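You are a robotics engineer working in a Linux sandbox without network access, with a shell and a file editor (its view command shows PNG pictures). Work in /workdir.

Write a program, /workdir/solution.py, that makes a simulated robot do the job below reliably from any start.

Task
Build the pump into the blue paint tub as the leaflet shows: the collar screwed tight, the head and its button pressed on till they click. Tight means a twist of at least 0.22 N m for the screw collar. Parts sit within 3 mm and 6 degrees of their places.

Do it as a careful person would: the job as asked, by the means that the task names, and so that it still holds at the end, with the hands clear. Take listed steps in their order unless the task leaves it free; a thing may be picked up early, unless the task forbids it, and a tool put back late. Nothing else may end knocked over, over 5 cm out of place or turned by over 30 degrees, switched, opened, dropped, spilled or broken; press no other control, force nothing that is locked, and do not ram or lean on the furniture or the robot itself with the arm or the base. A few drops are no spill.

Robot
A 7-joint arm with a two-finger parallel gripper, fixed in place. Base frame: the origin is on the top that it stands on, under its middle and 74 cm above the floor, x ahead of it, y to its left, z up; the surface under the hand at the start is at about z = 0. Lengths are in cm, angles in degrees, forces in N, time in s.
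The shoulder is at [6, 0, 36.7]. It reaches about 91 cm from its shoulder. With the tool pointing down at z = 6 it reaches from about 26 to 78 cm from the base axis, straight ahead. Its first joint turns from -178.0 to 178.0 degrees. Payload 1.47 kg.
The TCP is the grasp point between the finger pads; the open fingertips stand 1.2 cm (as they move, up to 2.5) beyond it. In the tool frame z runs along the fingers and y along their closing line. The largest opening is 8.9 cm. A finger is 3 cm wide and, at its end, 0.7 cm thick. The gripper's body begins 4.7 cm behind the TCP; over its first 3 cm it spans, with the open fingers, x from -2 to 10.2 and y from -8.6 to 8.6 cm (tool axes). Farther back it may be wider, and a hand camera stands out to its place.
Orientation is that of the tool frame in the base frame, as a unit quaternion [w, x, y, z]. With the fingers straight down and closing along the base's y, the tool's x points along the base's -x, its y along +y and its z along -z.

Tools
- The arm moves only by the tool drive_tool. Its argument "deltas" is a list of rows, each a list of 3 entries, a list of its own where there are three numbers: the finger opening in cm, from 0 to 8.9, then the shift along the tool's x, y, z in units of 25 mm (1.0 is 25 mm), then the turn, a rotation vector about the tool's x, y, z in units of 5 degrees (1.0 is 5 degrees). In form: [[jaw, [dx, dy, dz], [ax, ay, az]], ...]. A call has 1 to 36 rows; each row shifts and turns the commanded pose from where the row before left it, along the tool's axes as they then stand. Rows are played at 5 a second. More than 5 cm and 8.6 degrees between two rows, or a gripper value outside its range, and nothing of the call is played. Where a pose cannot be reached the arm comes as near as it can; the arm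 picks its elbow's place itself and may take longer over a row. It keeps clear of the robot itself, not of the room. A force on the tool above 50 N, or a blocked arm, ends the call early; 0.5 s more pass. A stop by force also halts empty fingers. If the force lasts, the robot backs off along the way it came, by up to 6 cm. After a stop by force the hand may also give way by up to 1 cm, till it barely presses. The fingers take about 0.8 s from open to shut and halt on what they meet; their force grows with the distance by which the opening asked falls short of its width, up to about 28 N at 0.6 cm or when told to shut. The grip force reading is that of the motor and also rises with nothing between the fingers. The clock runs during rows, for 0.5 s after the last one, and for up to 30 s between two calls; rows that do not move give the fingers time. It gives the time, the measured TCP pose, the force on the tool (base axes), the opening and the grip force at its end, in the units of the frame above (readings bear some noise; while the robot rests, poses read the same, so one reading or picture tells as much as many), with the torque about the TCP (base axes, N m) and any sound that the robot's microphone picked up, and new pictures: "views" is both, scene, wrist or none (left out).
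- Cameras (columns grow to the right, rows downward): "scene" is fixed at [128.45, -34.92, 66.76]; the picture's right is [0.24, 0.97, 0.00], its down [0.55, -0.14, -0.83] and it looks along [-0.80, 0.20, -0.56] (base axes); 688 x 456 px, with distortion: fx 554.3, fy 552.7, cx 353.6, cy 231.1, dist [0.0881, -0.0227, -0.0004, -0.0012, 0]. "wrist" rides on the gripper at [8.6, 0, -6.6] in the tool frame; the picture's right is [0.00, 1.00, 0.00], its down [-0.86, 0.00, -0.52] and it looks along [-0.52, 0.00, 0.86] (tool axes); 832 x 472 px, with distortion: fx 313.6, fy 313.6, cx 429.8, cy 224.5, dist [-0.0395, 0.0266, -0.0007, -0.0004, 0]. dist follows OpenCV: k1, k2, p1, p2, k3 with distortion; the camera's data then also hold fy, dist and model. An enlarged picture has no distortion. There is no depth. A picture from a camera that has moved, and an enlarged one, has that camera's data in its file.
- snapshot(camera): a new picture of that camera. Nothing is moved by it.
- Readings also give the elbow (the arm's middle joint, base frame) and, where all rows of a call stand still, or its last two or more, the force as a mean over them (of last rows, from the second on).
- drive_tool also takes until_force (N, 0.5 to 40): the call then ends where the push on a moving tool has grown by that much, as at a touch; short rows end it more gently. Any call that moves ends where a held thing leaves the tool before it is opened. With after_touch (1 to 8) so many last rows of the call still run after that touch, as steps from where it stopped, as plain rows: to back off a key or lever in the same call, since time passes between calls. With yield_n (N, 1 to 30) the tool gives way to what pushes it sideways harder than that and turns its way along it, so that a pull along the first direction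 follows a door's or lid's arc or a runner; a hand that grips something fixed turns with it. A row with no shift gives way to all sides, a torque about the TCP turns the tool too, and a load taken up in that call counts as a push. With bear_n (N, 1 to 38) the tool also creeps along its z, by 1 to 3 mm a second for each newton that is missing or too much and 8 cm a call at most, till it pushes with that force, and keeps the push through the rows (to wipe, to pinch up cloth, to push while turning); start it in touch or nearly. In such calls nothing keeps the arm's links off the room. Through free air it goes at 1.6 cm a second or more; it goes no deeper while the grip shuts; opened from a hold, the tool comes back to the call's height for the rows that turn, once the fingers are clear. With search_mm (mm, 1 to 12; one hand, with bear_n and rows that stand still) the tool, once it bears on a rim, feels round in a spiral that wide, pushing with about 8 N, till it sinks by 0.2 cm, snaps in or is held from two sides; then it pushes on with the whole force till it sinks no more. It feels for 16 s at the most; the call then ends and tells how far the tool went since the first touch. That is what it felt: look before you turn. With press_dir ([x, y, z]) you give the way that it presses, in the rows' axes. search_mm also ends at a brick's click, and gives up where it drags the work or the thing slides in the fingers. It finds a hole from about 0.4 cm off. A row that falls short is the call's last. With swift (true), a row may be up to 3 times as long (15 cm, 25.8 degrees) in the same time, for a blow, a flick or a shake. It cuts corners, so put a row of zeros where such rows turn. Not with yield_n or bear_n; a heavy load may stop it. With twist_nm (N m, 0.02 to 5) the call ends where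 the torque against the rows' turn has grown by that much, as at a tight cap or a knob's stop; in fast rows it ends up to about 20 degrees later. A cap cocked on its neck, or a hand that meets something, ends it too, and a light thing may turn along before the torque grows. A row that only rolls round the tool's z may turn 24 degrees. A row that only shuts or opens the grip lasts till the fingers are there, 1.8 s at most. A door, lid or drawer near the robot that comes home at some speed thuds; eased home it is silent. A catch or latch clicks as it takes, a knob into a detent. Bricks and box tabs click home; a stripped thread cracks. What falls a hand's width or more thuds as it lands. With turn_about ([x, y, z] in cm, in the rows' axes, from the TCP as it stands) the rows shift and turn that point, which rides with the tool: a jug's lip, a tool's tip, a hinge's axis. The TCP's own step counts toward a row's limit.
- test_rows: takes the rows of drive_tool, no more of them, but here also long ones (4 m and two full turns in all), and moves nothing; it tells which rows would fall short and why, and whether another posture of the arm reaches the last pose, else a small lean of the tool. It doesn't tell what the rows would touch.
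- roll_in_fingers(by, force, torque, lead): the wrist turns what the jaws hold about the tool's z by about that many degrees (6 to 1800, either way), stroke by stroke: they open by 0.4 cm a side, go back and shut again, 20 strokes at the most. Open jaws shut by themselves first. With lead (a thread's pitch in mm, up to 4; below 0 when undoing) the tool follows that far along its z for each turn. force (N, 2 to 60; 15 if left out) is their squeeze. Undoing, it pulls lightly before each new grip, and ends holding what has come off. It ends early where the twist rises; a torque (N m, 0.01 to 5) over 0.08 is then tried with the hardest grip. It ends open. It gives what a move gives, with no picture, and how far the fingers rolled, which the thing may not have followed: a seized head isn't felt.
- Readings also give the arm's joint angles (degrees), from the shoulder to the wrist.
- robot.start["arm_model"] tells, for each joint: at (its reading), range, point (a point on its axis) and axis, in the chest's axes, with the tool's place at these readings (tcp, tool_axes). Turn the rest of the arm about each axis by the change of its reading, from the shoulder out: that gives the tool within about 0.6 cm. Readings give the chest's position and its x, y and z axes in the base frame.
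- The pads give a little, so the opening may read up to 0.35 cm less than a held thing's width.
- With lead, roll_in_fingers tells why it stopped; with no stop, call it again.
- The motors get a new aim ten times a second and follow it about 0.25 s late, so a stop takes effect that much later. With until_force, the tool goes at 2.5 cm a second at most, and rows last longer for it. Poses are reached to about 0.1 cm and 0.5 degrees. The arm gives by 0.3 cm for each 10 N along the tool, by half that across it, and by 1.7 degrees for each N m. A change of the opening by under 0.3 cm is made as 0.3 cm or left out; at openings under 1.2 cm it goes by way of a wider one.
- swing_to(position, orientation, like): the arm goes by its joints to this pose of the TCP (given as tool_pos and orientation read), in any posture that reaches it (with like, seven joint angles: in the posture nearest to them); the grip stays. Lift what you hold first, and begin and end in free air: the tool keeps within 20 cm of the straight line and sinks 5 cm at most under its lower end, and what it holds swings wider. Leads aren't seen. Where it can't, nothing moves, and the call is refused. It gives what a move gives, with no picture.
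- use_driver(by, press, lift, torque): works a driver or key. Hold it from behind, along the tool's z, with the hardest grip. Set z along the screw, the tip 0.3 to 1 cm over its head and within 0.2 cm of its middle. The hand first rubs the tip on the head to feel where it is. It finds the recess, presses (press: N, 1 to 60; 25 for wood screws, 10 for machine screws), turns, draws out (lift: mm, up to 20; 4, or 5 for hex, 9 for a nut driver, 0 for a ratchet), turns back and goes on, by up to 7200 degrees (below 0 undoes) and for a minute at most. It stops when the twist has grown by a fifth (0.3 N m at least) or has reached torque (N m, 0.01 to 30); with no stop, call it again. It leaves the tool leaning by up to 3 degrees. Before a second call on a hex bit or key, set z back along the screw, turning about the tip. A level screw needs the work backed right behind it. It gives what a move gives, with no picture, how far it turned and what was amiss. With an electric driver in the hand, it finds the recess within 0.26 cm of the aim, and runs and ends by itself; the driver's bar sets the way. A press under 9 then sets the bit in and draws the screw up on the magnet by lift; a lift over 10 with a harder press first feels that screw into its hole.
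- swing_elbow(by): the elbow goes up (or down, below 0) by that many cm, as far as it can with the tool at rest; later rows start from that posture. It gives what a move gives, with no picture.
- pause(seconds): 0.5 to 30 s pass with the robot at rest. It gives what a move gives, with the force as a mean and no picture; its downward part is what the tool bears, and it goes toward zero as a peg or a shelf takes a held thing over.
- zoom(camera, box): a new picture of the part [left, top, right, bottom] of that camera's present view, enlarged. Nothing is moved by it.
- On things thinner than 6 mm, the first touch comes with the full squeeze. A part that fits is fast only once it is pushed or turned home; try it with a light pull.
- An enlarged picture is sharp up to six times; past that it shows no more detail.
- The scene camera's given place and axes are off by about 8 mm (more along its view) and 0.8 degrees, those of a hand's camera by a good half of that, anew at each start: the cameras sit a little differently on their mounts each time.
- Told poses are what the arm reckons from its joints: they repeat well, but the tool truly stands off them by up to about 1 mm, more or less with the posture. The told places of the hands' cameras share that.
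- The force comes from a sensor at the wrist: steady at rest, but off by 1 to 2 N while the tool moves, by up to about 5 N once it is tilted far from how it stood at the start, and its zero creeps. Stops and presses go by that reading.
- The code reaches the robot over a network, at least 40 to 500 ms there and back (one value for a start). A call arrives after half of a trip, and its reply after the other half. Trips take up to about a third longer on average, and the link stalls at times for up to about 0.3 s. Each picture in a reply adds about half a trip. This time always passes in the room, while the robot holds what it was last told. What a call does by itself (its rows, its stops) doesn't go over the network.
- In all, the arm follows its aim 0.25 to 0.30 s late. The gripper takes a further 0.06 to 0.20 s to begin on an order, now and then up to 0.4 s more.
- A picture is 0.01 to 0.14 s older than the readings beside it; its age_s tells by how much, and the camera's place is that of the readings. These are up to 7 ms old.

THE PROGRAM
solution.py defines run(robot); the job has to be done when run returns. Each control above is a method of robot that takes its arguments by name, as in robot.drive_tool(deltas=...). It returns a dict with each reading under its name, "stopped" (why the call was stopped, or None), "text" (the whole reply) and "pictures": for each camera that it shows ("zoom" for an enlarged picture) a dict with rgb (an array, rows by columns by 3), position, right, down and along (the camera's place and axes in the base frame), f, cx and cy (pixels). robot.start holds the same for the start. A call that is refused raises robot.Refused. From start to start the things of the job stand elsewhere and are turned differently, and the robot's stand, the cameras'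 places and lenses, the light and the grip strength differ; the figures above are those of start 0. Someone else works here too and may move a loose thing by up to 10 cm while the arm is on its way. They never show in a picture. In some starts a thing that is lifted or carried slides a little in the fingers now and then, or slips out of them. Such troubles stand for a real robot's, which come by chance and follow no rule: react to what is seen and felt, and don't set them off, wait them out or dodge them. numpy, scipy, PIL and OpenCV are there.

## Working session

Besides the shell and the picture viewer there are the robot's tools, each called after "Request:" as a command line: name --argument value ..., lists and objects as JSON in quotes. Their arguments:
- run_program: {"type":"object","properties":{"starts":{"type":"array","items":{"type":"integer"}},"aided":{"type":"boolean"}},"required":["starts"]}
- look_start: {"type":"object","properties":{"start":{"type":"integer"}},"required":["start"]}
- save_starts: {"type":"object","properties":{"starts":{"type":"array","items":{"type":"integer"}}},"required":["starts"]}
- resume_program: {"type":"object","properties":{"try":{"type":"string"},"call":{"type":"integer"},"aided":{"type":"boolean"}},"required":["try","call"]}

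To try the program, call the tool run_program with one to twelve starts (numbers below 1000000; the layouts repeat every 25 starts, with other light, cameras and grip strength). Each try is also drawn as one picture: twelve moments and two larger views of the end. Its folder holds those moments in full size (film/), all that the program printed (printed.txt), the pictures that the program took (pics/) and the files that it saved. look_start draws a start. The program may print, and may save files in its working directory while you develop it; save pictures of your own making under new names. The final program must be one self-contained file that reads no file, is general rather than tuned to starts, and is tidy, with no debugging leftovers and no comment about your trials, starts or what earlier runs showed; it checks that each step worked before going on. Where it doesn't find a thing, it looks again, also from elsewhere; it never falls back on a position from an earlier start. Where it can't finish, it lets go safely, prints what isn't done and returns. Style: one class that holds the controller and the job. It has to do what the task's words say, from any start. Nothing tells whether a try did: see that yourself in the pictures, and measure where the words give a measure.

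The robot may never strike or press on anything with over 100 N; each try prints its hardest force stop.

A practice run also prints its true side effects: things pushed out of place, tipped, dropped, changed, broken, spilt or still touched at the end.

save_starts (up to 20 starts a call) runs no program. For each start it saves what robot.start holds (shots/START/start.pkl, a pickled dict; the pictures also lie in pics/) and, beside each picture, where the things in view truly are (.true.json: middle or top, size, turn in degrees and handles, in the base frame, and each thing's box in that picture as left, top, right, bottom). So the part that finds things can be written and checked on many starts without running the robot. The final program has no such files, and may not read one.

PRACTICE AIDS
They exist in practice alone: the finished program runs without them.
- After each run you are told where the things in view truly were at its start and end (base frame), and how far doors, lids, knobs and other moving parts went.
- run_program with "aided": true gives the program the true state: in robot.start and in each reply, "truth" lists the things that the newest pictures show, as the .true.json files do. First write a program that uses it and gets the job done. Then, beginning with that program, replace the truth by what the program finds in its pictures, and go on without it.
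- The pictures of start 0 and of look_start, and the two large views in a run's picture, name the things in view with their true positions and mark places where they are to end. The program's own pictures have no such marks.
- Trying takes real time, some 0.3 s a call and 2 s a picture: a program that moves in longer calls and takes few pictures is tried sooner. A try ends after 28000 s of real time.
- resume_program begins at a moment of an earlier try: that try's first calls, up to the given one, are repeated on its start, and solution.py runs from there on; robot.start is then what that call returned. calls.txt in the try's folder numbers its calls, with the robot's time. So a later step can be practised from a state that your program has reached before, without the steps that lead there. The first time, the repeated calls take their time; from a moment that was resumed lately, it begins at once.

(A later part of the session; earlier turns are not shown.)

```bash
cd /workdir && sed -n 1240,1600p solution.py
```

```text
            spots = spots[~seen]
        return views

    def find_tub(self):
        """Finds the tub and the leaflet roughly; where the arm hides them, it is drawn in and turned aside."""
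        start, best = self.angles, 0.0
        for turn in (None, 0, 35, -35, 70, -70):
            if turn is not None:
                goal = np.r_[start[0] + turn, DRAWN_IN, start[6]]
                with contextlib.suppress(Setback):
                    self.travel(self.chain(goal[None])[0][0], goal)
            views = [self.zoom_on(camera, 0 * UP, 1000) for camera in ("scene", "wrist")[:1 if turn is None else 2]]
            known, self.things = self.things, {name: self.things[name] for name in ("stand", "column")}
            tubs, self.things = self.find("tub", views), known
            if tubs and tubs[0][0] > 0.6:
                spans = [(60, 4, 180, 10), (4, 1.5, 9, 3), (1.5, 0.5, 3, 1)]
                score, leaflet = self.find_leaflet(views, tubs[0][1], spans)
                if score > best:
                    best = score
                    self.things.update(tub=tubs[0][1], leaflet=leaflet, wall=leaflet)
                if score > 0.3:
                    break
        if "tub" not in self.things:
            raise Setback("the tub was not found")

    def tune_cameras(self):
        """Corrects the cameras' mounts, and the tub's place, by pictures of the tub from all round."""
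        shape, tub = SHAPES["tub"], self.things["tub"]
        middle = tub[:3, 3] + 8 * UP
        views = [self.look_at(middle, 9, distance, slant, yaw=heading(middle) + turn, skip=["tub"])
                 for turn, slant, distance in ((-120, 0, 36), (-60, 25, 30), (0, 10, 40), (60, 25, 30), (120, 0, 36))]
        tub = self.fit(shape, tub, views, [3, 3, 0, 0, 0, 0], 4)
        for _ in range(2):
            tub = self.fit(shape, tub, views, [2, 2, 0.15, 0, 0, 0], 2, mount_play=[0.5] * 6)
        if min(self.support(shape, tub, [view]) for view in views) < 0.3:
            self.mounts["wrist"] = pose()
            raise Setback("the tub did not look the same from all sides")
        self.things["tub"] = tub
        scene = self.zoom_on("scene", middle, 12)
        for slack in (3, 0.5):
            self.fit(shape, tub, [scene], [0] * 6, slack, mount_play=[0.8, 0.8, 1.2, 0.6, 0.6, 0.6])

    def survey(self):
        """Finds the tub and the leaflet, tunes the cameras, and maps the table."""
        self.find_tub()
        self.tune_cameras()
        views = self.sweep(self.things["tub"][:3, 3], 54)
        leaflet = self.find_leaflet(views, self.things["leaflet"], [(5, 1, 4, 2), (1, 0.25, 1.5, 0.5)])[1]
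        self.things.update(leaflet=leaflet, wall=leaflet)
        for name in LOOKS:
            found = self.find(name, views) if name != "tub" else None
            if found and found[0][0] > 0.6:
                self.things[name] = found[0][1]
        self.table = self.bare_table(views)

    def bare_table(self, views):
        """Places all over the table, as far as the views show it, that are well inside its edges."""
        x, y = grid(np.arange(-12, 97, 2.5), np.arange(-96, 97, 2.5))
        spots, votes = np.c_[x, y, 0 * x], 0.0
        for view in views:
            shown = self.sees(view, spots) & ~self.blocked(self.screens(), spots, self.lens(view)[:3, 3])
            votes += shown * (self.sample(self.ground(view), self.project(view, spots[None]))[0] - 0.5)
        corners = [self.skin(piece, 8).reshape(-1, 3) for piece in self.screens("stand", "ball", "spring")]
        hull = cv2.convexHull(np.vstack(corners)[:, :2].astype(np.float32))
        table = (votes > 0) | np.array([cv2.pointPolygonTest(hull, (x, y), False) > 0 for x, y, _ in spots])
        table = cv2.medianBlur(table.reshape(len(set(y)), -1).astype(np.uint8), 3)
        return spots[cv2.distanceTransform(table, cv2.DIST_L2, 5).ravel() * 2.5 > 12]

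    def refresh(self, view, skip):
        """Brings the map up to date on the loose things that have come into a picture or have moved in it."""
        for name in LOOKS:
            if name in self.built or name in (skip, "ball"):
                continue
            known = name in self.things and self.sees(view, self.centre_of(name))
            if not known or self.support(SHAPES[name], self.things[name], [view], self.screens(name)) < 0.25:
                found = self.find(name, [view])
                if found and found[0][0] > (0.85 if known else 1.0):
                    self.things[name] = found[0][1]

    def searches(self, name):
        """Sets of pictures in which to seek a part: first where it was last, then ever farther afield."""
        tub = self.things["tub"][:3, 3]
        if name in self.things:
            self.lost[name] = self.centre_of(name)
            self.things.pop(name)
        last = self.lost.get(name, tub) * [1, 1, 0]
        if name in self.lost:
            with contextlib.suppress(Setback):
                view = self.look_at(last, 15, 38, skip=STEPS)
                self.refresh(view, name)
                yield [view]
            yield self.sweep(last, 25)
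        yield self.sweep(tub, 54, 20)
        yield self.sweep(tub, 90)

    def borne_out(self, name, frame, views):
        """The support that the best of some views gives to a resting part's pose."""
        play, screens = np.minimum(self.play_of(name, frame), SLIGHT), self.screens(name)
        return max((self.measure(SHAPES[name], frame, [view], play, 0.2, screens)[1] for view in views), default=0.0)

    def sightings(self, name):
        """Poses in which a loose part shows from close by: each with how far it is beyond doubt, and its pictures."""
        size = self.middle(SHAPES[name])[1]
        for views in self.searches(name):
            visited = []
            for score, guess in self.find(name, views):
                centre = self.centre_of(name, guess)
                if score < 0.45 or len(visited) > 3 or any(np.linalg.norm(centre - other) < 3 for other in visited):
                    continue
                visited.append(centre)
                with contextlib.suppress(Setback):
                    close = self.look_at(centre, size + 2.5, 20 + size, 32)
                    others = [view for view in views if self.sees(view, centre)]
                    rough = self.find(name, [close], [guess])[:3]
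                    found = [self.pin_down(name, frame, close, others) for _, frame in rough]
                    frame, shown = max(found, key=lambda each: each[1] + 0.4 * self.borne_out(name, each[0], others))
                    if name == "piston":  # yellow makes faint edges on wood, and nothing else is yellow
                        shown += 0.2 * self.coloured(name, frame, [close])
                    yield shown - 0.55 - 0.5 * self.doubt(name, frame, [close]), frame, [close, *others]

    def locate(self, name):
        """Finds a loose part: its first plain sighting where three grips have not failed, or else the best of all."""
        best = -0.15, None, []
        for margin, frame, sights in self.sightings(name):
            centre = self.centre_of(name, frame)
            if sum(np.hypot(*(each[:2, 3] - centre[:2])) < 3.5 for each in self.tried) > 2:
                margin = min(margin, -0.05)
            best = max(best, (margin, frame, sights), key=lambda each: each[0])
            if margin > 0:
                break
        if not best[2]:
            raise Setback(f"the {name} was not found")
        _, self.things[name], self.sights = best

    def measure(self, shape, frame, views, play, slack, screens, axes=np.eye(3)):
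        """Fits a shape to those of the views that show it; gives its pose and the best view's support."""
        fitted = self.fit(shape, frame, views, play, slack, screens, axes)
        supports = [self.support(shape, fitted, [view], screens) for view in views]
        if len(views) > 1 and min(supports) < 0.3:
            options = [self.measure(shape, frame, [view], play, slack, screens, axes) for view in views]
            return max(options, key=lambda option: option[1])
        return fitted, max(supports)

    def measure_part(self, name, frame, views, play, slack):
        """Fits a part to the views; the head also at other turns about its axis, till its spout fits too."""
        shape, screens, best = SHAPES[name], self.screens(name), (-1.0, None, 0.0)
        if name != "head":
            return self.measure(shape, frame, views, play, slack, screens)
        for turn in sorted(np.arange(-180, 180, 4.0), key=abs):
            if best[0] < max(0.45, 0.7 - abs(turn) / 100):
                fitted, shown = self.measure(shape, frame @ spin(turn), views, play, slack, screens)
                hiding = screens + self.placed(shape[:1], fitted)
                spout = max(self.support(shape[1:], fitted, [view], hiding) for view in views)
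                best = max(best, (min(shown, spout) - abs(turn) / 1000, fitted, shown), key=lambda each: each[0])
        return best[1:]

    def shift_stack(self, shift):
        for name in self.built:
            self.things[name] = pose(shift * [1, 1, 0]) @ self.things[name]

    def measure_stack(self, views, slack):
        """The shift of the tub, with what is built into it, from where the map has it; and the support for that."""
        shape = [piece for name in self.built if name not in IN_BORE for piece in self.shape_of(name)]
        frame, shown = self.measure(shape, pose(), views, [0.5, 0.5, 0, 0, 0, 0], slack, self.screens(*self.built))
        return frame[:3, 3], shown

    def follow_tub(self):
        """Makes sure by the scene camera that the tub still stands where it did, and finds it anew if not."""
        tub = self.things["tub"][:3, 3]
        shift, shown = self.measure_stack([self.zoom_on("scene", tub + 10 * UP, 12)], 0.6)
        if shown > 0.3 and abs(shift).max() < 0.5:
            return
        for distance, radius, slant in ((45, 20, 0), (34, 11, 25), (52, 30, 15), (34, 11, 25)):
            view = self.look_at(self.things["tub"][:3, 3] + 9 * UP, radius, distance, slant, skip=[*STEPS, "tub"])
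            shift, shown = self.measure_stack([view], 1.0)
            if shown > 0.45:
                self.shift_stack(shift)
                return
            stack = {name: self.things.pop(name) for name in self.built}
            found = self.find("tub", [view])
            self.things.update(stack)
            if found and found[0][0] > 0.5:
                self.shift_stack(found[0][1][:3, 3] - self.things["tub"][:3, 3])
        raise Setback("the tub is not where it was")

    def label_heading(self):
        """The heading of the middle of the tub's label, from where its white meets the tub's blue."""
        tub, angles = self.things["tub"][:3, 3], np.arange(0, 360, 0.5)
        wall = tub + 7 * level(angles) + np.arange(4.5, 9.6, 0.5)[:, None, None] * UP
        covered = abs(wrapped(angles[:, None] - angles)) < LABEL_HALF
        votes, weights = np.zeros(len(angles)), np.zeros(len(angles))
        view = self.zoom_on("scene", tub + 7 * UP, 9)
        for looks in range(5):
            eye = self.lens(view)[:3, 3]
            hidden = self.blocked([*self.screens("tub"), *view["hand"]], wall.reshape(-1, 3), eye)
            weight = np.clip((unit(eye - wall) * level(angles)).sum(2) - 0.25, 0, 1) * self.scale(view, tub + 7 * UP)
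            weight *= ~hidden.reshape(weight.shape) & self.sees(view, wall)
            votes += (weight * (1 - 2 * self.sample(self.likeness(view, "blue"), self.project(view, wall)))).sum(0)
            weights += weight.sum(0)
            score = covered @ (votes / np.maximum(weights, 20))
            middle = heading(level(angles[score > score.max() - 0.5]).sum(0))
            if looks > 1 and score.max() - score[abs(wrapped(angles - middle)) > 4].max() > 4:
                return middle
            side = middle + (-1) ** looks * LABEL_HALF
            view = self.look_at(tub + 7 * UP + 4 * level(side), 9, 28, 50, side, skip=["tub"])
        raise Setback("the label's ends were not seen")

    def in_bore(self, name):
        """Looks down the barrel, whose bottom is black: the ball shows as a grey disc, the spring as a grey ring."""
        view = self.look_at(self.things["barrel"][:3, 3] * [1, 1, 0] + MOUTH * UP, 2.5, 18, skip=[*STEPS, "tub"])
        barrel, shown = self.measure(SHAPES["barrel"], self.things["barrel"], [view], [0.3, 0.3, 0.05, 0, 0, 0], 0.6,
                                     self.shape_of("tub"))

        def lightness(radii, height):
            rings = barrel[:3, 3] * [1, 1, 0] + np.multiply.outer(radii, level(np.arange(0, 360, 10.0))) + height * UP
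            return np.median(self.sample(view["rgb"], self.project(view, rings)).mean(2))

        radii, height = IN_BORE[name]
        share = lightness(radii, height) / lightness([1.7], MOUTH)
        return shown > 0.5 and 0.16 < share < 0.6

    def seated(self, name, height):
        """Looks whether a part sits on the tub's axis, upright and at a height; if so, notes its pose."""
        axis = self.things["barrel" if "barrel" in self.built else "tub"][:3, 3] * [1, 1, 0]
        frame = guess = pose(axis + (height + self.things["tub"][2, 3]) * UP) @ spin(self.label)
        if name in IN_BORE:
            there = self.in_bore(name)
        else:
            point = axis + (height + self.top_of(name) - 1) * UP
            views = self.both_views(point, 5)
            frame, shown = self.measure_part(name, guess, views, [0.2, 0.2, 0.3, 3, 3, 8 * (name == "head")], 0.4)
            off = frame[:3, 3] - guess[:3, 3]
            there = np.hypot(*off[:2]) < 0.45 and -0.4 < off[2] < 0.5 and lean_of(frame) < 7
            there = there and shown > 0.6 and self.coloured(name, frame, views) > 0.3
        if there:
            self.things[name] = frame
        return there

    def in_place(self, name, heights):
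        """Whether a part sits on the tub at one of some heights, as seen from here or else from two other sides."""
        for slant in (None, 35, 50):
            if slant:
                self.follow_tub()
                top = self.things["tub"][:3, 3] + (heights[0] + self.top_of(name)) * UP
                self.look_at(top, 5, 22, slant, skip=[*STEPS, "tub"])
            if any(self.seated(name, height) for height in heights):
                return True
        return False

    # Handling parts

    def pick(self, name, frame, pick, grip, angles):
        """Goes over a part, makes sure from there that it is still in its place, and lifts it."""
        self.things[name], width, way = frame, GRIPS[name][0], self.way_up(self.centre_of(name, frame))
        self.tried.append(frame @ pick)
        self.set_fingers(width + SPREAD)
        self.travel(raised(frame @ pick, RISE, way), angles)
        view = self.zoom_on("wrist", self.centre_of(name), self.middle(SHAPES[name])[1] + 1.5)
        frame, shown = self.pin_down(name, frame, view, self.sights)
        if shown < 0.45 or np.linalg.norm(self.centre_of(name, frame) - self.centre_of(name)) > 0.8:
            raise Setback(f"the {name} is no longer where it was")
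        self.things[name], target = frame, frame @ pick
        self.settle(raised(target, RISE, way))
        if self.glide(raised(target, 1.5, way), until_force=6) or self.settle(raised(target, 1.5, way)):
            raise Setback(f"the fingers met something over the {name}")
        if self.glide(target, until_force=5) and self.tool[2, 3] > target[2, 3] + 0.3:
            raise Setback(f"the fingers met something beside the {name}")
        self.set_fingers(0)
        if abs(self.reading["gripper_width"] - width + 0.12) > 0.4:
            raise Setback(f"the {name} is not between the fingers as it should be")
        self.held, self.width = name, self.reading["gripper_width"]
        self.hold = np.linalg.inv(self.tool) @ target @ np.linalg.inv(grip)
        self.glide(raised(self.tool, RISE, way), 6)

    def let_go(self, rise, spread=SPREAD):
        self.held = None
        self.set_fingers(self.width + spread)
        self.glide(raised(self.tool, rise), 6)

    def set_down(self):
        """Puts the held part on a free spot of the table."""
        self.near_seat = False
        self.travel_to_best(*self.ways_down(self.held, np.linalg.inv(self.hold), self.free_spots()))
        self.glide(raised(self.tool, -RISE - 0.3), until_force=3)
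        self.let_go(RISE)

    def seat_under(self, name):
        """The built part that takes this one, and the point of it to aim at."""
        under = {"barrel": "tub", "button": "head"}.get(name, "piston" if "piston" in self.built else "barrel")
        return under, moved(self.things[under], self.top_of(under) * UP)[0]

    def aim(self, name):
        """Measures the held part and what takes it in the same pictures; gives the point to aim at if both are seen."""
        under, point = self.seat_under(name)
        views = self.both_views((point + self.centre_of(name)) / 2, {"barrel": 8.5, "piston": 7}.get(name, 4.5))
        shift, shown = self.measure_stack(views, 0.7)
        if shown < 0.3:
            return None
        self.shift_stack(shift)
        if under != "tub":
            play = [0.1, 0.1, 0.05, 3, 3, 0] if under == "piston" else [0.1, 0.1, 0.05, 1, 1, 0]
            frame, shown = self.measure(SHAPES[under], self.things[under], views, play, 0.3, self.screens(under))
            self.things[under] = frame if shown > 0.3 else self.things[under]
        if name == "head":
            frame = self.measure_part(name, self.things[name], views, [0.2, 0.2, 0.2, 2, 2, 8], 0.3)[0]
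            self.hold = self.hold @ spin(heading(frame[:3, 0] @ self.things[name][:3, :3]))
        frame, shown = self.see_held(views)
        if shown < {"ball": 0.15, "spring": 0.3}.get(name, 0.45):
            return None
        self.hold, self.things[name] = np.linalg.inv(self.tool) @ frame, frame
        return self.seat_under(name)[1]

    def see_held(self, views):
        """The held part's pose and its support: as it was gripped, unless it plainly slid or swung between the pads."""
        name, best = self.held, (-1.0, None, 0.0)
        shape, screens, pad = SHAPES[name], self.screens(name), (fingertip(GRIPS[name][0]) - 1) * UP
        fast, sunk = [0.01, 0.05, 0.01, 0, 0, 0], [0.01, 0.05, 0.5, 0, 0, 0]
        free = [0.5, 0.05, 0.5] + ([0, 0, 0] if name == "ball" else [1, 6, 1])
        trials = [(0.0, fast, 0, 0), (0.05, sunk, 1.0, 0), (0.05, sunk, 2.2, 0), (0.15, free, 0, 0)]
        trials += [(0.15, free, slack, swing) for slack in (1.0, 2.2) for swing in (0, 10, -10, 22, -22)]
        for handicap, play, slack, swing in trials:
            if best[0] < 0.85 - handicap - abs(swing) / 100 and not (swing and name == "ball"):
                guess = self.tool @ pose(pad, (0, swing, 0)) @ pose(-pad) @ self.hold
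                frame, shown = self.measure(shape, guess, views, play, slack, screens, self.tool[:3, :3])
                score = np.dot([0.7, 0.3], [self.support(shape, frame, [view], screens) for view in views])
                handicap += 0.15 * max(0.0, frame[2, 3] - self.things[name][2, 3])
                handicap *= 1.8 if LOOKS[name][0] == "steel" else 1  # gleams make false edges
                best = max(best, (score - handicap, frame, shown), key=lambda each: each[0])
        return best[1:]

    def upright(self, name, place):
        """The tool pose that holds the part upright with its origin at a place."""
        part = self.tool @ self.hold
        part = pose(turn=unit(np.cross(part[:3, 2], UP)) * lean_of(part)) @ part
        if name == "head":
            part = spin(wrapped(self.label - heading(part[:3, 0]))) @ part
        part[:3, 3] = place
        return part @ np.linalg.inv(self.hold)

    def line_up(self, name):
        """Takes the held part upright over the tub; gives the place under it where it has to go down."""
        point, hover, tried = None, LEVELS[name][2] + HOVER, []
        for _ in range(4):
            if point is None:
                self.follow_tub()
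                frames, angles, cost = self.ways_in(name, np.linalg.inv(self.hold))
                self.travel_to_best(frames, angles, cost + 3 * self.repeats(frames, tried))
                tried.append(self.tool)
                point = self.seat_under(name)[1]
            aside = np.cross(self.tool[:3, 1], UP) * 2.0 * (name != "barrel")
            self.settle(self.upright(name, point * [1, 1, 0] + aside + hover * UP))
            point = self.aim(name)
            if point is not None and lean_of(self.things[name]) < 3:
                return point * [1, 1, 0]
        raise Setback(f"the {name} could not be lined up with the tub")

    def enter(self, name):
        """Lines the held part up by sight and lowers it by feel into the mouth of its place; tells if it went in."""
        place, top = self.line_up(name), LEVELS[name][2]
        self.settle(self.upright(name, place + (top + HOVER) * UP))
        entry = max(self.release_height(name, np.linalg.inv(self.hold)), top - (1.3 if name == "spring" else 0.8))
```

```bash
cd /workdir && sed -n 1600,1880p solution.py
```

```text
        entry = max(self.release_height(name, np.linalg.inv(self.hold)), top - (1.3 if name == "spring" else 0.8))
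        for offset in [0 * UP, *(0.22 * level(np.arange(0, 360, 90.0)))]:
            self.settle(self.upright(name, place + offset + (top + 0.4) * UP))
            self.tare()
            self.lower(self.upright(name, place + offset + entry * UP), 14)
            if self.clicked or self.things[name][2, 3] < entry + 0.3:
                return True
            self.ease_off()
        self.glide(raised(self.tool, HOVER + 1), 6)
        return False

    def put_in(self, name):
        """Takes the held part down into its place and lets it go."""
        self.near_seat = True
        if not (self.enter(name) or self.enter(name)):
            raise Setback(f"the {name} did not go in")
        height, top = self.release_height(name, np.linalg.inv(self.hold)), LEVELS[name][2]
        guide = {"barrel": "tub", "piston": "barrel", "bush": "barrel", "collar": "barrel"}.get(name, name)
        place = self.things[guide][:3, 3] * [1, 1, 0]
        if name == "head":
            self.lower(self.upright(name, place + (FASTENED[name] - 0.6) * UP), HARDEST)
        elif height < top - 0.8:
            self.lower(self.upright(name, place + height * UP), 12)
        self.ease_off()
        if not self.clicked:
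            if self.things[name][2, 3] > height + 0.5:
                raise Setback(f"the {name} stuck on its way down")
            shift, shown = self.measure_stack(self.both_views(place + 13 * UP, 9), 0.5)
            if shown < 0.3 or abs(shift).max() > 0.8:
                raise Setback(f"the tub is no longer under the {name}")
        if name == "barrel":  # its flange has to drop through between the fingers
            self.let_go(RISE, 2.5 * SPREAD)
        else:
            self.let_go(max(5.0, top + 3 - height))

    # Working by feel

    def tare(self):
        self.zero = np.array(self.note(self.robot.pause(seconds=0.5))["force"])

    def felt(self):
        return np.array(self.reading["force"]) - self.zero

    def nudge(self, shift, roll=0):
        """A small shift (base axes) and roll of the tool, and a rest for steady readings."""
        self.drive([[shift @ self.tool[:3, :3], roll * UP], STILL, STILL])

    def lower(self, target, most):
        """Lowers the tool to a pose and tells whether it got there or something clicked.

        Where it meets something, it presses on in small steps up to the force most, and gives way sideways.
        """
        free = self.felt()[2] < 2
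        for _ in range(60):
            before = self.tool[2, 3]
            if free:
                self.glide(target, until_force=4)
            else:
                self.nudge(self.felt() * [0.012, 0.012, 0] - 0.12 * UP)
                target = pose((self.tool[:3, 3] - target[:3, 3]) * [1, 1, 0]) @ target
            if self.clicked or self.tool[2, 3] < target[2, 3] + 0.15:
                return True
            if self.felt()[2] > most or not free and self.reading["stopped"]:
                break
            free = not free and self.felt()[2] < 1 and before - self.tool[2, 3] > 0.08
        return False

    def ease_off(self):
        for _ in range(5):
            if self.felt()[2] < 2:
                break
            self.nudge(self.felt() * [0.012, 0.012, 0.04])

    def over_stack(self, name, height, opening, yaws=np.arange(0, 360, 15.0)):
        """Takes the hand over a built part, with the wrist free to roll; gives the tool's pose at a height there."""
        place = self.things[name][:3, 3] * [1, 1, 0] + height * UP
        frames = hand_frame(yaws, 0, place)
        angles, cost = self.rate(frames, opening, RISE, STEPS)
        self.set_fingers(opening)
        self.travel_to_best(raised(frames, RISE), angles, cost + (angles[:, 6] / 40) ** 2)
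        target = frames[abs(wrapped(yaws - heading(self.tool[:3, 0]))).argmin()]
        self.settle(raised(target, RISE))
        return target

    def screw_collar(self):
        """Rolls the collar down its thread, stroke by stroke, and twists it tight where it stops."""
        opening, height = GRIPS["collar"][0] + 1.4, self.things["collar"][2, 3]
        target = raised(self.over_stack("collar", height + 3.3, opening), -height)
        if self.glide(raised(target, height), until_force=6):
            raise Setback("the fingers met something beside the collar")
        tight = False
        for _ in range(14):
            self.settle(raised(target, height))
            reply = self.note(self.robot.roll_in_fingers(by=120, force=15, torque=0.12, lead=10 * PITCH))
            height = max(height - PITCH * reply["fingers rolled"] / 360, FASTENED["collar"] - 0.15)
            if "twist" in str(reply["stopped"]) and height < FASTENED["collar"] + 0.5:
                self.settle(raised(target, height))
                tight = self.twist_tight()
                self.set_fingers(opening)
            if tight:
                break
        self.glide(raised(self.tool, RISE), 6)
        if not tight:
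            raise Setback("the collar did not come tight")

    def twist_tight(self):
        """Twists the collar, bearing on it so that the tub stays put; tells whether it took the torque."""
        self.tare()
        slack, twist = self.reading["torque"][2], 0.0
        self.set_fingers(0)
        for _ in range(20):
            push = self.felt()[2]
            roll = 0 if push < 7 else 1 if twist > 0.1 else 3
            self.nudge(self.felt() * [0.008, 0.008, 0] - np.clip((12 - push) / 30, -0.1, 0.2) * UP, roll)
            twist = min(self.reading["torque"][2], self.note(self.robot.pause(seconds=0.5))["torque"][2]) - slack
            if twist > TIGHT:
                break
        self.ease_off()
        return twist > TIGHT

    def press_home(self, name):
        """Presses on the head or the button with the fingertips, ever harder, till it clicks."""
        opening = 1.2 if name == "head" else 0.0
        target = self.over_stack(name, FASTENED[name] + self.top_of(name) + fingertip(opening), opening)
        self.settle(raised(target, 1.8))
        self.tare()
        self.lower(raised(target, -0.8), HARDEST)
        self.ease_off()
        self.glide(raised(target, RISE))
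        if not self.clicked:
            raise Setback(f"the {name} did not click")

    def aim_spout(self):
        """Looks whether the spout stands over the middle of the label, and turns the head till it does."""
        for _ in range(4):
            self.follow_tub()
            self.label = self.label_heading()
            view = self.look_at(self.centre_of("head"), 7, 24, skip=[*STEPS, "tub"])
            frame, shown = self.measure_part("head", self.things["head"], [view], [0.3, 0.3, 0.05, 1, 1, 8], 0.5)
            off = wrapped(self.label - heading(frame[:3, 0]))
            if shown < 0.5:
                raise Setback("the spout was not seen")
            self.things["head"] = frame
            if abs(off) < 2.5:
                return
            width, (bottom, _) = GRIPS["head"][:2]
            target = self.over_stack("head", FASTENED["head"] + bottom + fingertip(width), width + SPREAD,
                                     heading(frame[:3, 0]) + np.array([0, 180]))
            if self.glide(target, until_force=6):
                raise Setback("the fingers met something beside the head")
            self.set_fingers(0)
            self.glide(self.tool @ spin(-np.clip(off, -60, 60)), twist_nm=0.4)
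            self.set_fingers(width + SPREAD)
            self.glide(raised(self.tool, RISE), 6)
        raise Setback("the spout does not stay over the middle of the label")

    # The job

    def back_off(self):
        """After a setback: up from whatever is near, and no part left in the fingers."""
        for _ in range(3):
            with contextlib.suppress(Setback, self.robot.Refused):
                self.width = self.reading["gripper_width"]
                if self.held and self.width < 0.5:
                    self.lost[self.held] = self.things.pop(self.held)[:3, 3]
                    self.held = None
                if self.opening == 0 and (self.clicked or not self.held):
                    self.held = None
                    self.set_fingers(self.width + SPREAD)
                if self.path_room(self.angles[None])[0] < 4:
                    depth = LEVELS[self.held][2] - self.things[self.held][2, 3] if self.held and self.near_seat else 0
                    way = self.way_up(self.tool[:3, 3] * [1, 1, 0] + UP)
                    self.glide(raised(self.tool, max(depth, RISE) + HOVER, way), 6, until_force=15)
                if self.held:
                    self.set_down()
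                return

    def move_aside(self, name):
        """Takes a loose part to a free spot; tells whether there was a grip for that."""
        self.locate(name)
        grip = self.plan(name, False) or self.plan(name, False, *CRAMPED)
        if grip:
            self.pick(name, *grip)
            self.set_down()
        return bool(grip)

    def fetch(self, name):
        """Picks a part up in a grip in which it can go in; till there is one, moves it or a neighbour elsewhere."""
        for other in self.cut_off_by(name) if name in TALL else ():
            self.move_aside(other)
        for _ in range(6):
            self.locate(name)
            self.near_seat = False
            for direct, *fineness in ((True,), (False,), (True, *CRAMPED), (False, *CRAMPED)):
                grip = self.plan(name, direct, *fineness)
                if grip:
                    self.pick(name, *grip)
                    if direct:
                        return
                    self.set_down()
                    break
            else:
                self.make_room(name)
        raise Setback(f"no grip on the {name} lets it go in")

    def make_room(self, name):
        """Moves a loose part that keeps the fingers from this one, or else shoves this one into the open."""
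        if any(self.move_aside(other) for other in self.in_the_way(name)):
            return
        shove = self.plan_shove(name)
        if not shove:
            raise Setback(f"the {name} can't be gripped where it lies")
        start, angles, shift = shove
        self.set_fingers(0)
        self.travel(raised(start, RISE), angles)
        self.settle(raised(start, RISE))
        touched = self.glide(start, until_force=4)
        if self.tool[2, 3] < start[2, 3] + 0.6:
            self.nudge(-0.2 * UP * touched)
            self.glide(shift @ self.tool, until_force=12)
        self.glide(raised(self.tool, RISE), until_force=8)

    def build_in(self, name):
        """One attempt at a step of the leaflet."""
        self.follow_tub()
        loose = LEVELS[name][0]
        heights = np.arange(FASTENED.get(name, loose), loose + 0.1, 0.5)
        if not (self.near_seat and self.in_place(name, heights)):
            self.clicked = False
            if name == "head":
                self.label = self.label_heading()
            if not self.held:
                self.fetch(name)
            self.put_in(name)
            if not self.in_place(name, heights if self.clicked else heights[::-1]):
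                self.lost[name] = self.things.pop(name)[:3, 3]
                raise Setback(f"the {name} is not seen in its place")
        if name in FASTENED:
            if name == "collar":
                self.screw_collar()
            elif not self.clicked:
                self.press_home(name)
            if not self.in_place(name, [FASTENED[name]]):
                raise Setback(f"the {name} is not seen all the way down")
        self.built.append(name)

    def persist(self, step, *arguments):
        """Does a step, with a new attempt after each setback; tells whether it came off."""
        for _ in range(ATTEMPTS):
            try:
                step(*arguments)
                return True
            except (Setback, self.robot.Refused) as setback:
                print(f"setback: {setback}")
                self.back_off()
        return False

    def give_up(self):
        """Where a part is still in the fingers, lowers it till it touches something and lets it go."""
        with contextlib.suppress(Setback, self.robot.Refused):
            if self.held:
                self.glide(raised(self.tool, -self.lowest(self.held, self.things[self.held])), until_force=3)
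                self.let_go(RISE)

    def build(self):
        """Does the whole job; gives what is not done."""
        if not self.persist(self.survey):
            return ["nothing is built in"]
        for name in STEPS:
            self.tried, self.near_seat, self.clicked = [], False, False
            if not self.persist(self.build_in, name):
                self.give_up()
                return [f"the {part} is not built in" for part in STEPS if part not in self.built]
        return [] if self.persist(self.aim_spout) else ["the spout is not over the middle of the label"]


def run(robot):
    undone = PumpBuilder(robot).build()
    print("Not done: " + "; ".join(undone) if undone else "The pump is built in.")
```

View /workdir/runs/049_start126/film.png

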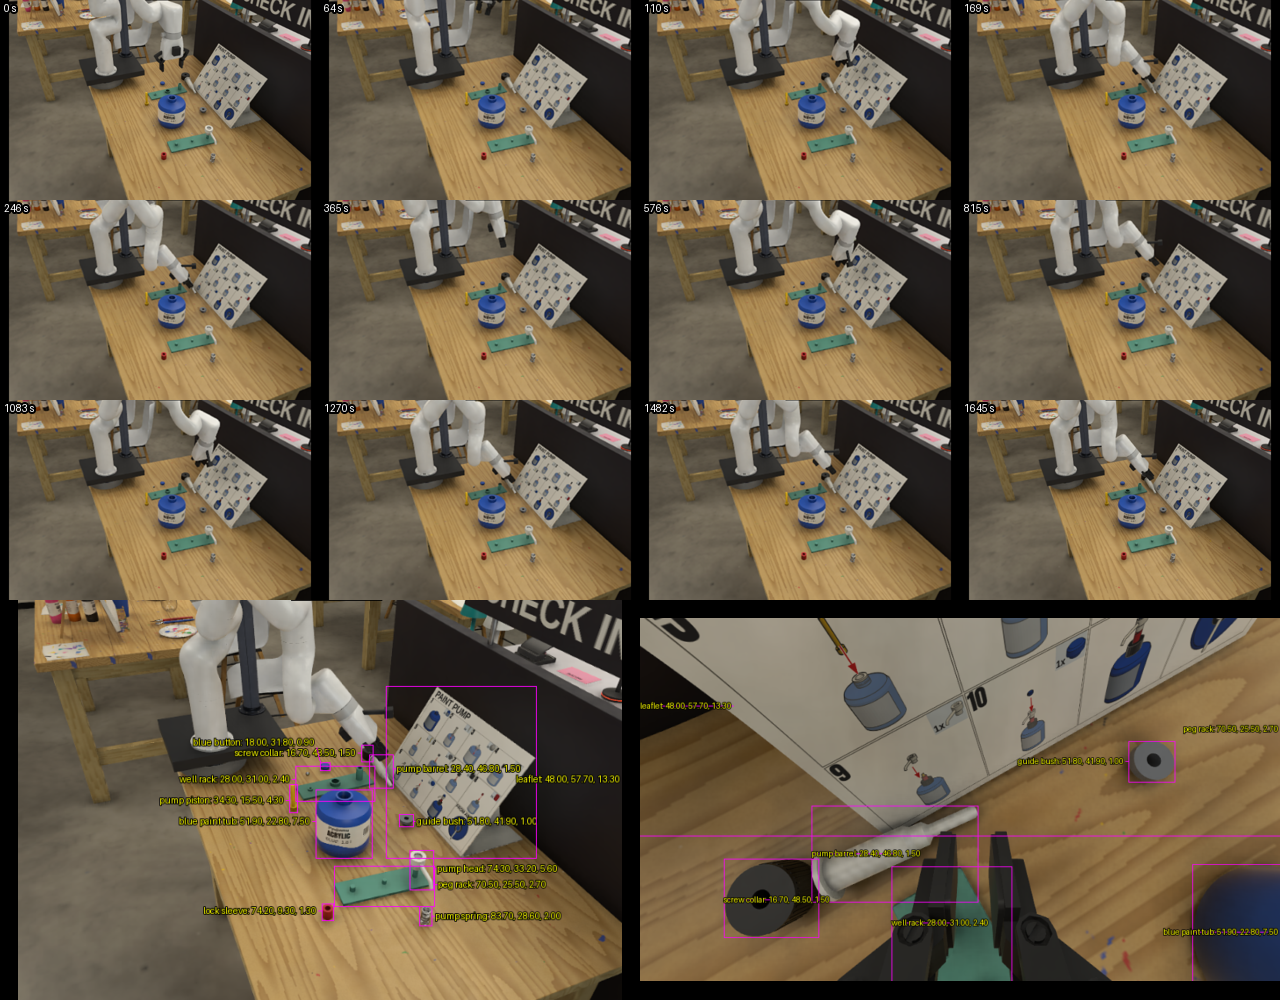

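View /workdir/runs/049_start127/film.png

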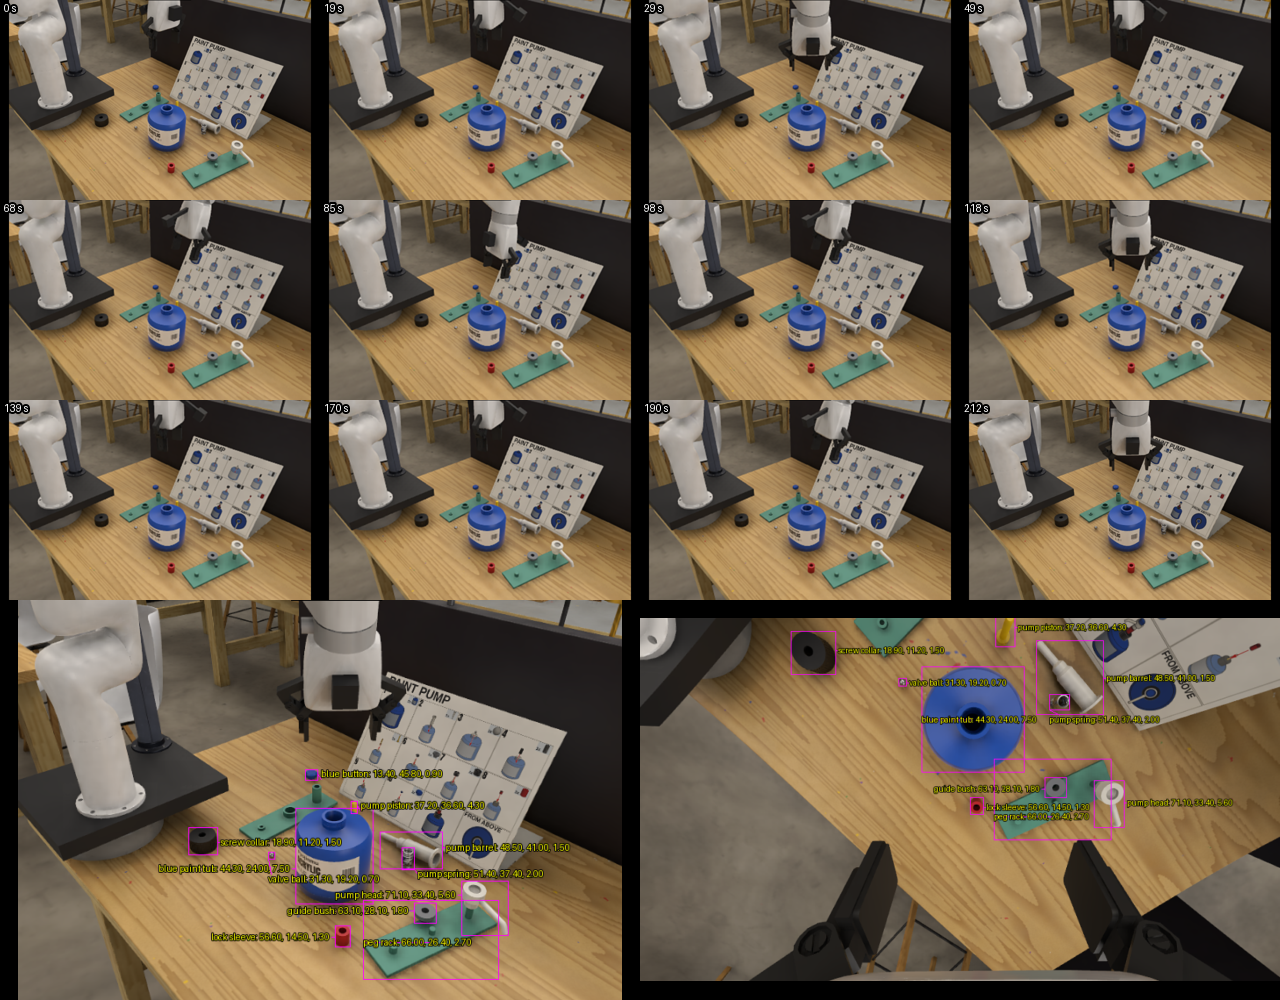

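```bash
cd /workdir; cat runs/049_start127/calls.txt | cut -c1-200 | head -40; ls runs/049_start127/pics | head -40; cat dev/log.py
```

```text
1 0.3 s zoom
2 7.8 s swing_to
3 9.2 s pause
4 9.7 s zoom
5 11.9 s swing_to
6 13.4 s pause
7 13.9 s zoom
8 17.7 s swing_to
9 19.1 s pause
10 19.6 s zoom
11 22.2 s swing_to
12 23.7 s pause
13 24.2 s zoom
14 27.4 s swing_to
15 28.8 s pause
16 29.3 s zoom
17 30.5 s zoom
18 37.7 s swing_to
19 39.2 s pause
20 39.6 s zoom
21 41.9 s swing_to
22 43.3 s pause
23 43.9 s zoom
24 47.8 s swing_to
25 49.3 s pause
26 49.8 s zoom
27 52.3 s swing_to
28 53.8 s pause
29 54.2 s zoom
30 57.4 s swing_to
31 58.9 s pause
32 59.4 s zoom
33 60.8 s zoom
34 67.8 s swing_to
35 69.3 s pause
36 69.8 s zoom
37 72.0 s swing_to
38 73.5 s pause
39 74.0 s zoom
40 78.0 s swing_to
000_scene.json
000_scene.png
000_wrist.json
000_wrist.png
001_zoom.json
001_zoom.png
005_zoom.json
005_zoom.png
009_zoom.json
009_zoom.png
013_zoom.json
013_zoom.png
016_zoom.json
016_zoom.png
020_zoom.json
020_zoom.png
022_zoom.json
022_zoom.png
026_zoom.json
026_zoom.png
030_zoom.json
030_zoom.png
034_zoom.json
034_zoom.png
037_zoom.json
037_zoom.png
041_zoom.json
041_zoom.png
042_zoom.json
042_zoom.png
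046_zoom.json
046_zoom.png
050_zoom.json
050_zoom.png
054_zoom.json
054_zoom.png
057_zoom.json
057_zoom.png
061_zoom.json
061_zoom.png
import sys; sys.path.insert(0,'/workdir/dev')
from ov import *
import pump, traceback, builtins
OUT=None
def say(*a,**k):
    global OUT
    if OUT is None: OUT=open('log.txt','w')
    builtins.print(*a,**k,file=OUT); OUT.flush()
class Tap:
    def __init__(s,r,b): s.r=r; s.b=b; s.start=r.start; s.Refused=r.Refused
    def __getattr__(s,k):
        f=getattr(s.r,k)
        def g(**kw):
            s.b.before(k,kw)
            try: out=f(**kw)
            except s.r.Refused as e: say('   REFUSED',k,str(e)[:60],s.b.angles.round(),np.round(kw.get('like',0)),np.round(kw.get('position',0))); raise
            s.b.calls+=1; s.b.tr(out)
            if out.get('stopped') and ('until_force' not in kw or 'left' in out['stopped']): say('   STOPPED',k,out['stopped'],out['tool_pos'],out['force'])
            if out.get('heard'): say('   heard',out['heard'],k)
            return out
        return g
class Log(PumpBuilder):
    def __init__(s,robot):
        s.truth={}; s.calls=0; s.n=0; s.t0=time.time(); s.tr(robot.start); super().__init__(Tap(robot,s))
        pickle.dump({k:v for k,v in robot.start.items()},open('start.pkl','wb'))
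        def pr(*a): say(s.stamp(),'!!',*a); builtins.print(s.stamp(),*a)
        pump.print=pr
    def before(s,k,kw): pass
    def tr(s,r):
        for t in r.get('truth',[]) or []:
            if t['name'] in NAMES:
                n=NAMES[t['name']]
                if n in s.truth and n!=getattr(s,'now',None) and n not in getattr(s,'built',[])[1:] and np.linalg.norm(np.subtract(t['centre'],s.truth[n]['centre']))>1: say('   MOVED',n,s.truth[n]['centre'],t['centre'],s.truth[n]['yaw'],t['yaw'],s.calls)
                s.truth[n]=t
    def err(s,n,F):
        if n not in s.truth: return ''
        T=tpose(s.truth[n])
        if n=='head': T=pose(s.truth[n]['centre'],(0,0,s.truth[n]['yaw']-90))@pose(turn=(0,s.truth[n]['tilt'],0))@pose((-3.15,0,-1.8))
        d=s.centre_of(n,F)-s.centre_of(n,T)
        return 'err %s lean %.0f/%.0f'%(d,lean_of(F),s.truth[n]['tilt'])+(' yaw %.1f'%wrapped(heading(F[:3,0])-heading(T[:3,0])) if n not in STEPS and n!='tub' or n=='head' else '')
    def keep(s,tag,views,shapes):
        s.n+=1
        ims=[draw(s,v,shapes) for v in views] if tag!='survey' else []
        for k,im in enumerate(ims): cv2.imwrite('v%03d_%s_%d.jpg'%(s.n,tag,k),im)
        slim=[{k:(v[k] if k!='rgb' else None) for k in('camera','told','f','centre','hand','rgb')}|{'raw':v['raw']} for v in views]
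        pickle.dump(dict(views=slim,things=dict(s.things),mounts=dict(s.mounts),truth=dict(s.truth),tool=s.tool,hold=s.hold,held=s.held,built=list(s.built),angles=s.angles,opening=s.opening,label=s.label,table=s.table,width=s.width,calls=s.calls),open('v%03d_%s.pkl'%(s.n,tag),'wb'))
    def view_of(s,c,p): return dict(super().view_of(c,p),raw=p['rgb'])
    def stamp(s): return '[%d|%.0f|%.0f|v%d]'%(s.calls,s.reading['time_s'],time.time()-s.t0,s.n+1)
    def stack_shape(s): return [p for n in s.built if n not in IN_BORE for p in s.shape_of(n)]
    def report(s,k,*a):
        r=s.reading
        if k in STEPS:
            score,found,close=a
            say(s.stamp(),'locate',k,'%.2f'%score,['%.2f@%.0f'%(x[1],lean_of(x[0])) for x in found],found[0][0][:3,3],s.err(k,found[0][0]))
            s.keep('loc_'+k,[close],[s.placed(SHAPES[k],found[0][0])])
        elif k=='pick':
            n,F,v=a; say(s.stamp(),'pick',n,'sup %.2f'%s.support(SHAPES[n],F,[v],s.screens(n)),'d %.2f'%np.linalg.norm(s.centre_of(n,F)-s.centre_of(n)),s.err(n,F),'tool lean %.0f'%(180-lean_of(s.tool))); s.keep('pick_'+n,[v],[s.placed(SHAPES[n],F)])
        elif k=='stack':
            say('   stack',[v['camera'] for v in a[2]],a[0][:2,3],'%.2f'%a[1],s.err('tub',a[0]@s.things['tub'])[:24])
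            if a[1]<.4: s.keep('stack',a[2],[s.placed(s.stack_shape(),a[0])])
        elif k=='held':
            n,F,sh,V=a; u=s.seat_under(n)[0]; d=np.linalg.inv(s.tool)@F
            say(s.stamp(),'held',n,'sup',['%.2f'%s.support(SHAPES[n],F,[v],s.screens(n)) for v in V],s.err(n,F),'slid',s.centre_of(n,d)-s.centre_of(n,s.hold),turn_between(s.hold,d).round(1),'|',u,s.err(u,s.things[u]))
            s.keep('held_'+n,V,[s.placed(SHAPES[n],F),s.stack_shape()])
        elif k=='entry': say('   entry',a[1][:2],'z %.2f'%s.things[a[0]][2,3],s.felt(),r['stopped'] and 'stop')
        elif k=='lowered': say('   lowered z %.2f want %.2f'%(s.things[a[0]][2,3],a[1]),s.felt(),r['stopped'] and 'stop')
        elif k=='seated':
            n,F,sh,V=a; say(s.stamp(),'seated',n,'%.2f/%.2f'%(sh,s.coloured(n,F,V)),F[:3,3]-s.things['tub'][:3,3]*[1,1,0],s.err(n,F)); s.keep('seat_'+n,V,[s.placed(SHAPES[n],F)])
        elif k=='bore': say(s.stamp(),'bore',a[0],'sup %.2f share %.2f'%a[1:3]); s.keep('bore_'+a[0],[a[3]],[])
        elif k=='spout': say(s.stamp(),'spout sup %.2f off %.1f'%a[1:3],s.err('head',a[0])); s.keep('spout',[a[3]],[s.placed(SHAPES['head'],a[0])])
        elif k=='rolled': say('   rolled',r.get('fingers rolled'),r.get('strokes'),(r['stopped'] or '')[:20],r['tool_pos'],s.angles[6])
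        elif k=='twist': say('   tw %.2f/%.0f'%a,end='')
        elif k=='press': say(' %.2f/%.0f'%(s.tool[2,3],s.felt()[2]),end='')
        elif k=='tuned': say(s.stamp(),'tuned',np.round(a[0],2))
        else: say('   ',k,*a)
    def bare_table(s,V): s.overviews=V; return super().bare_table(V)
    def survey(s):
        super().survey(); say(s.stamp(),'survey',len(s.overviews),'views; mounts',*[np.r_[m[:3,3],turn_between(pose(),m)] for m in s.mounts.values()])
        for n in ('tub','leaflet',*RACKS,*STEPS):
            if n not in s.things: say('   ',n,'MISSING')
            elif n in s.truth and (np.linalg.norm(s.centre_of(n)-s.centre_of(n,tpose(s.truth[n])))>.8 or n=='tub'): say('   ',n,s.err(n,s.things[n]))
        s.keep('survey',s.overviews,[]); s.overviews=None
    def label_heading(s):
        h=super().label_heading(); say(s.stamp(),'label %.1f'%h,'err %.1f'%wrapped(h-s.truth['tub']['yaw']+90) if s.truth else ''); return h
    def build_in(s,n):
    def seated(s,n,h):
        ok=super().seated(n,h)
        if not ok: say('   NOT SEATED',h)
        return ok
    def travel_to_best(s,f,a,c):
        try: super().travel_to_best(f,a,c)
        except Setback as e:
            if 'no clear' in str(e):
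                say(s.stamp(),'NOWAY finite',np.isfinite(c).sum(),'from',s.angles.round(),sys._getframe(1).f_code.co_name); s.keep('noway',[],[]); pickle.dump((f,a,c),open('v%03d_noway_goals.pkl'%s.n,'wb'))
            raise
    def plan_shove(s,n):
        s.keep('shove_'+n,[],[]); s.quiet=True; t=time.time(); r=super().plan_shove(n); s.quiet=False
        say('   SHOVE',n,r and (r[0][:3,3],'tilt %.0f'%(180-lean_of(r[0])),r[2][:2,3]),'%.0fs'%(time.time()-t)); return r
    def cut_off_by(s,n):
        s.quiet=True; t=time.time(); r=super().cut_off_by(n); s.quiet=False
        say('   CUTOFF' if r else '   cutoff',n,r,'%.0fs'%(time.time()-t)); return r
    def plan(s,n,direct,*a):
        t=time.time()
        if getattr(s,'quiet',0): return super().plan(n,direct,*a)
        if direct and not a: s.keep('plan_'+n,[],[])
        p=super().plan(n,direct,*a); say('   plan',n,'direct' if direct else 'REGRASP','cramped'*bool(a),*(('lean %.0f'%(180-lean_of(p[2])),p[2][:3,3]) if p else ['NONE']),'%.1fs'%(time.time()-t)); return p
def run(robot,cls=Log):
    b=cls(robot)
    try: left=b.build(); pump.print('DONE' if not left else left)
    except Exception: pump.print(traceback.format_exc())
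def resumed(robot,path,cls=Log):
    d=os.path.dirname(path); st=pickle.load(open(d+'/start.pkl','rb'))
    class R:
        start=st; Refused=robot.Refused
        def __getattr__(s,k): return getattr(robot,k)
    b=cls(R()); D=pickle.load(open(path,'rb'))
    for k in('things','mounts','hold','held','built','truth','label','opening','width','table'): setattr(b,k,D[k])
    b.note(b.robot.pause(seconds=.5)); return b
```

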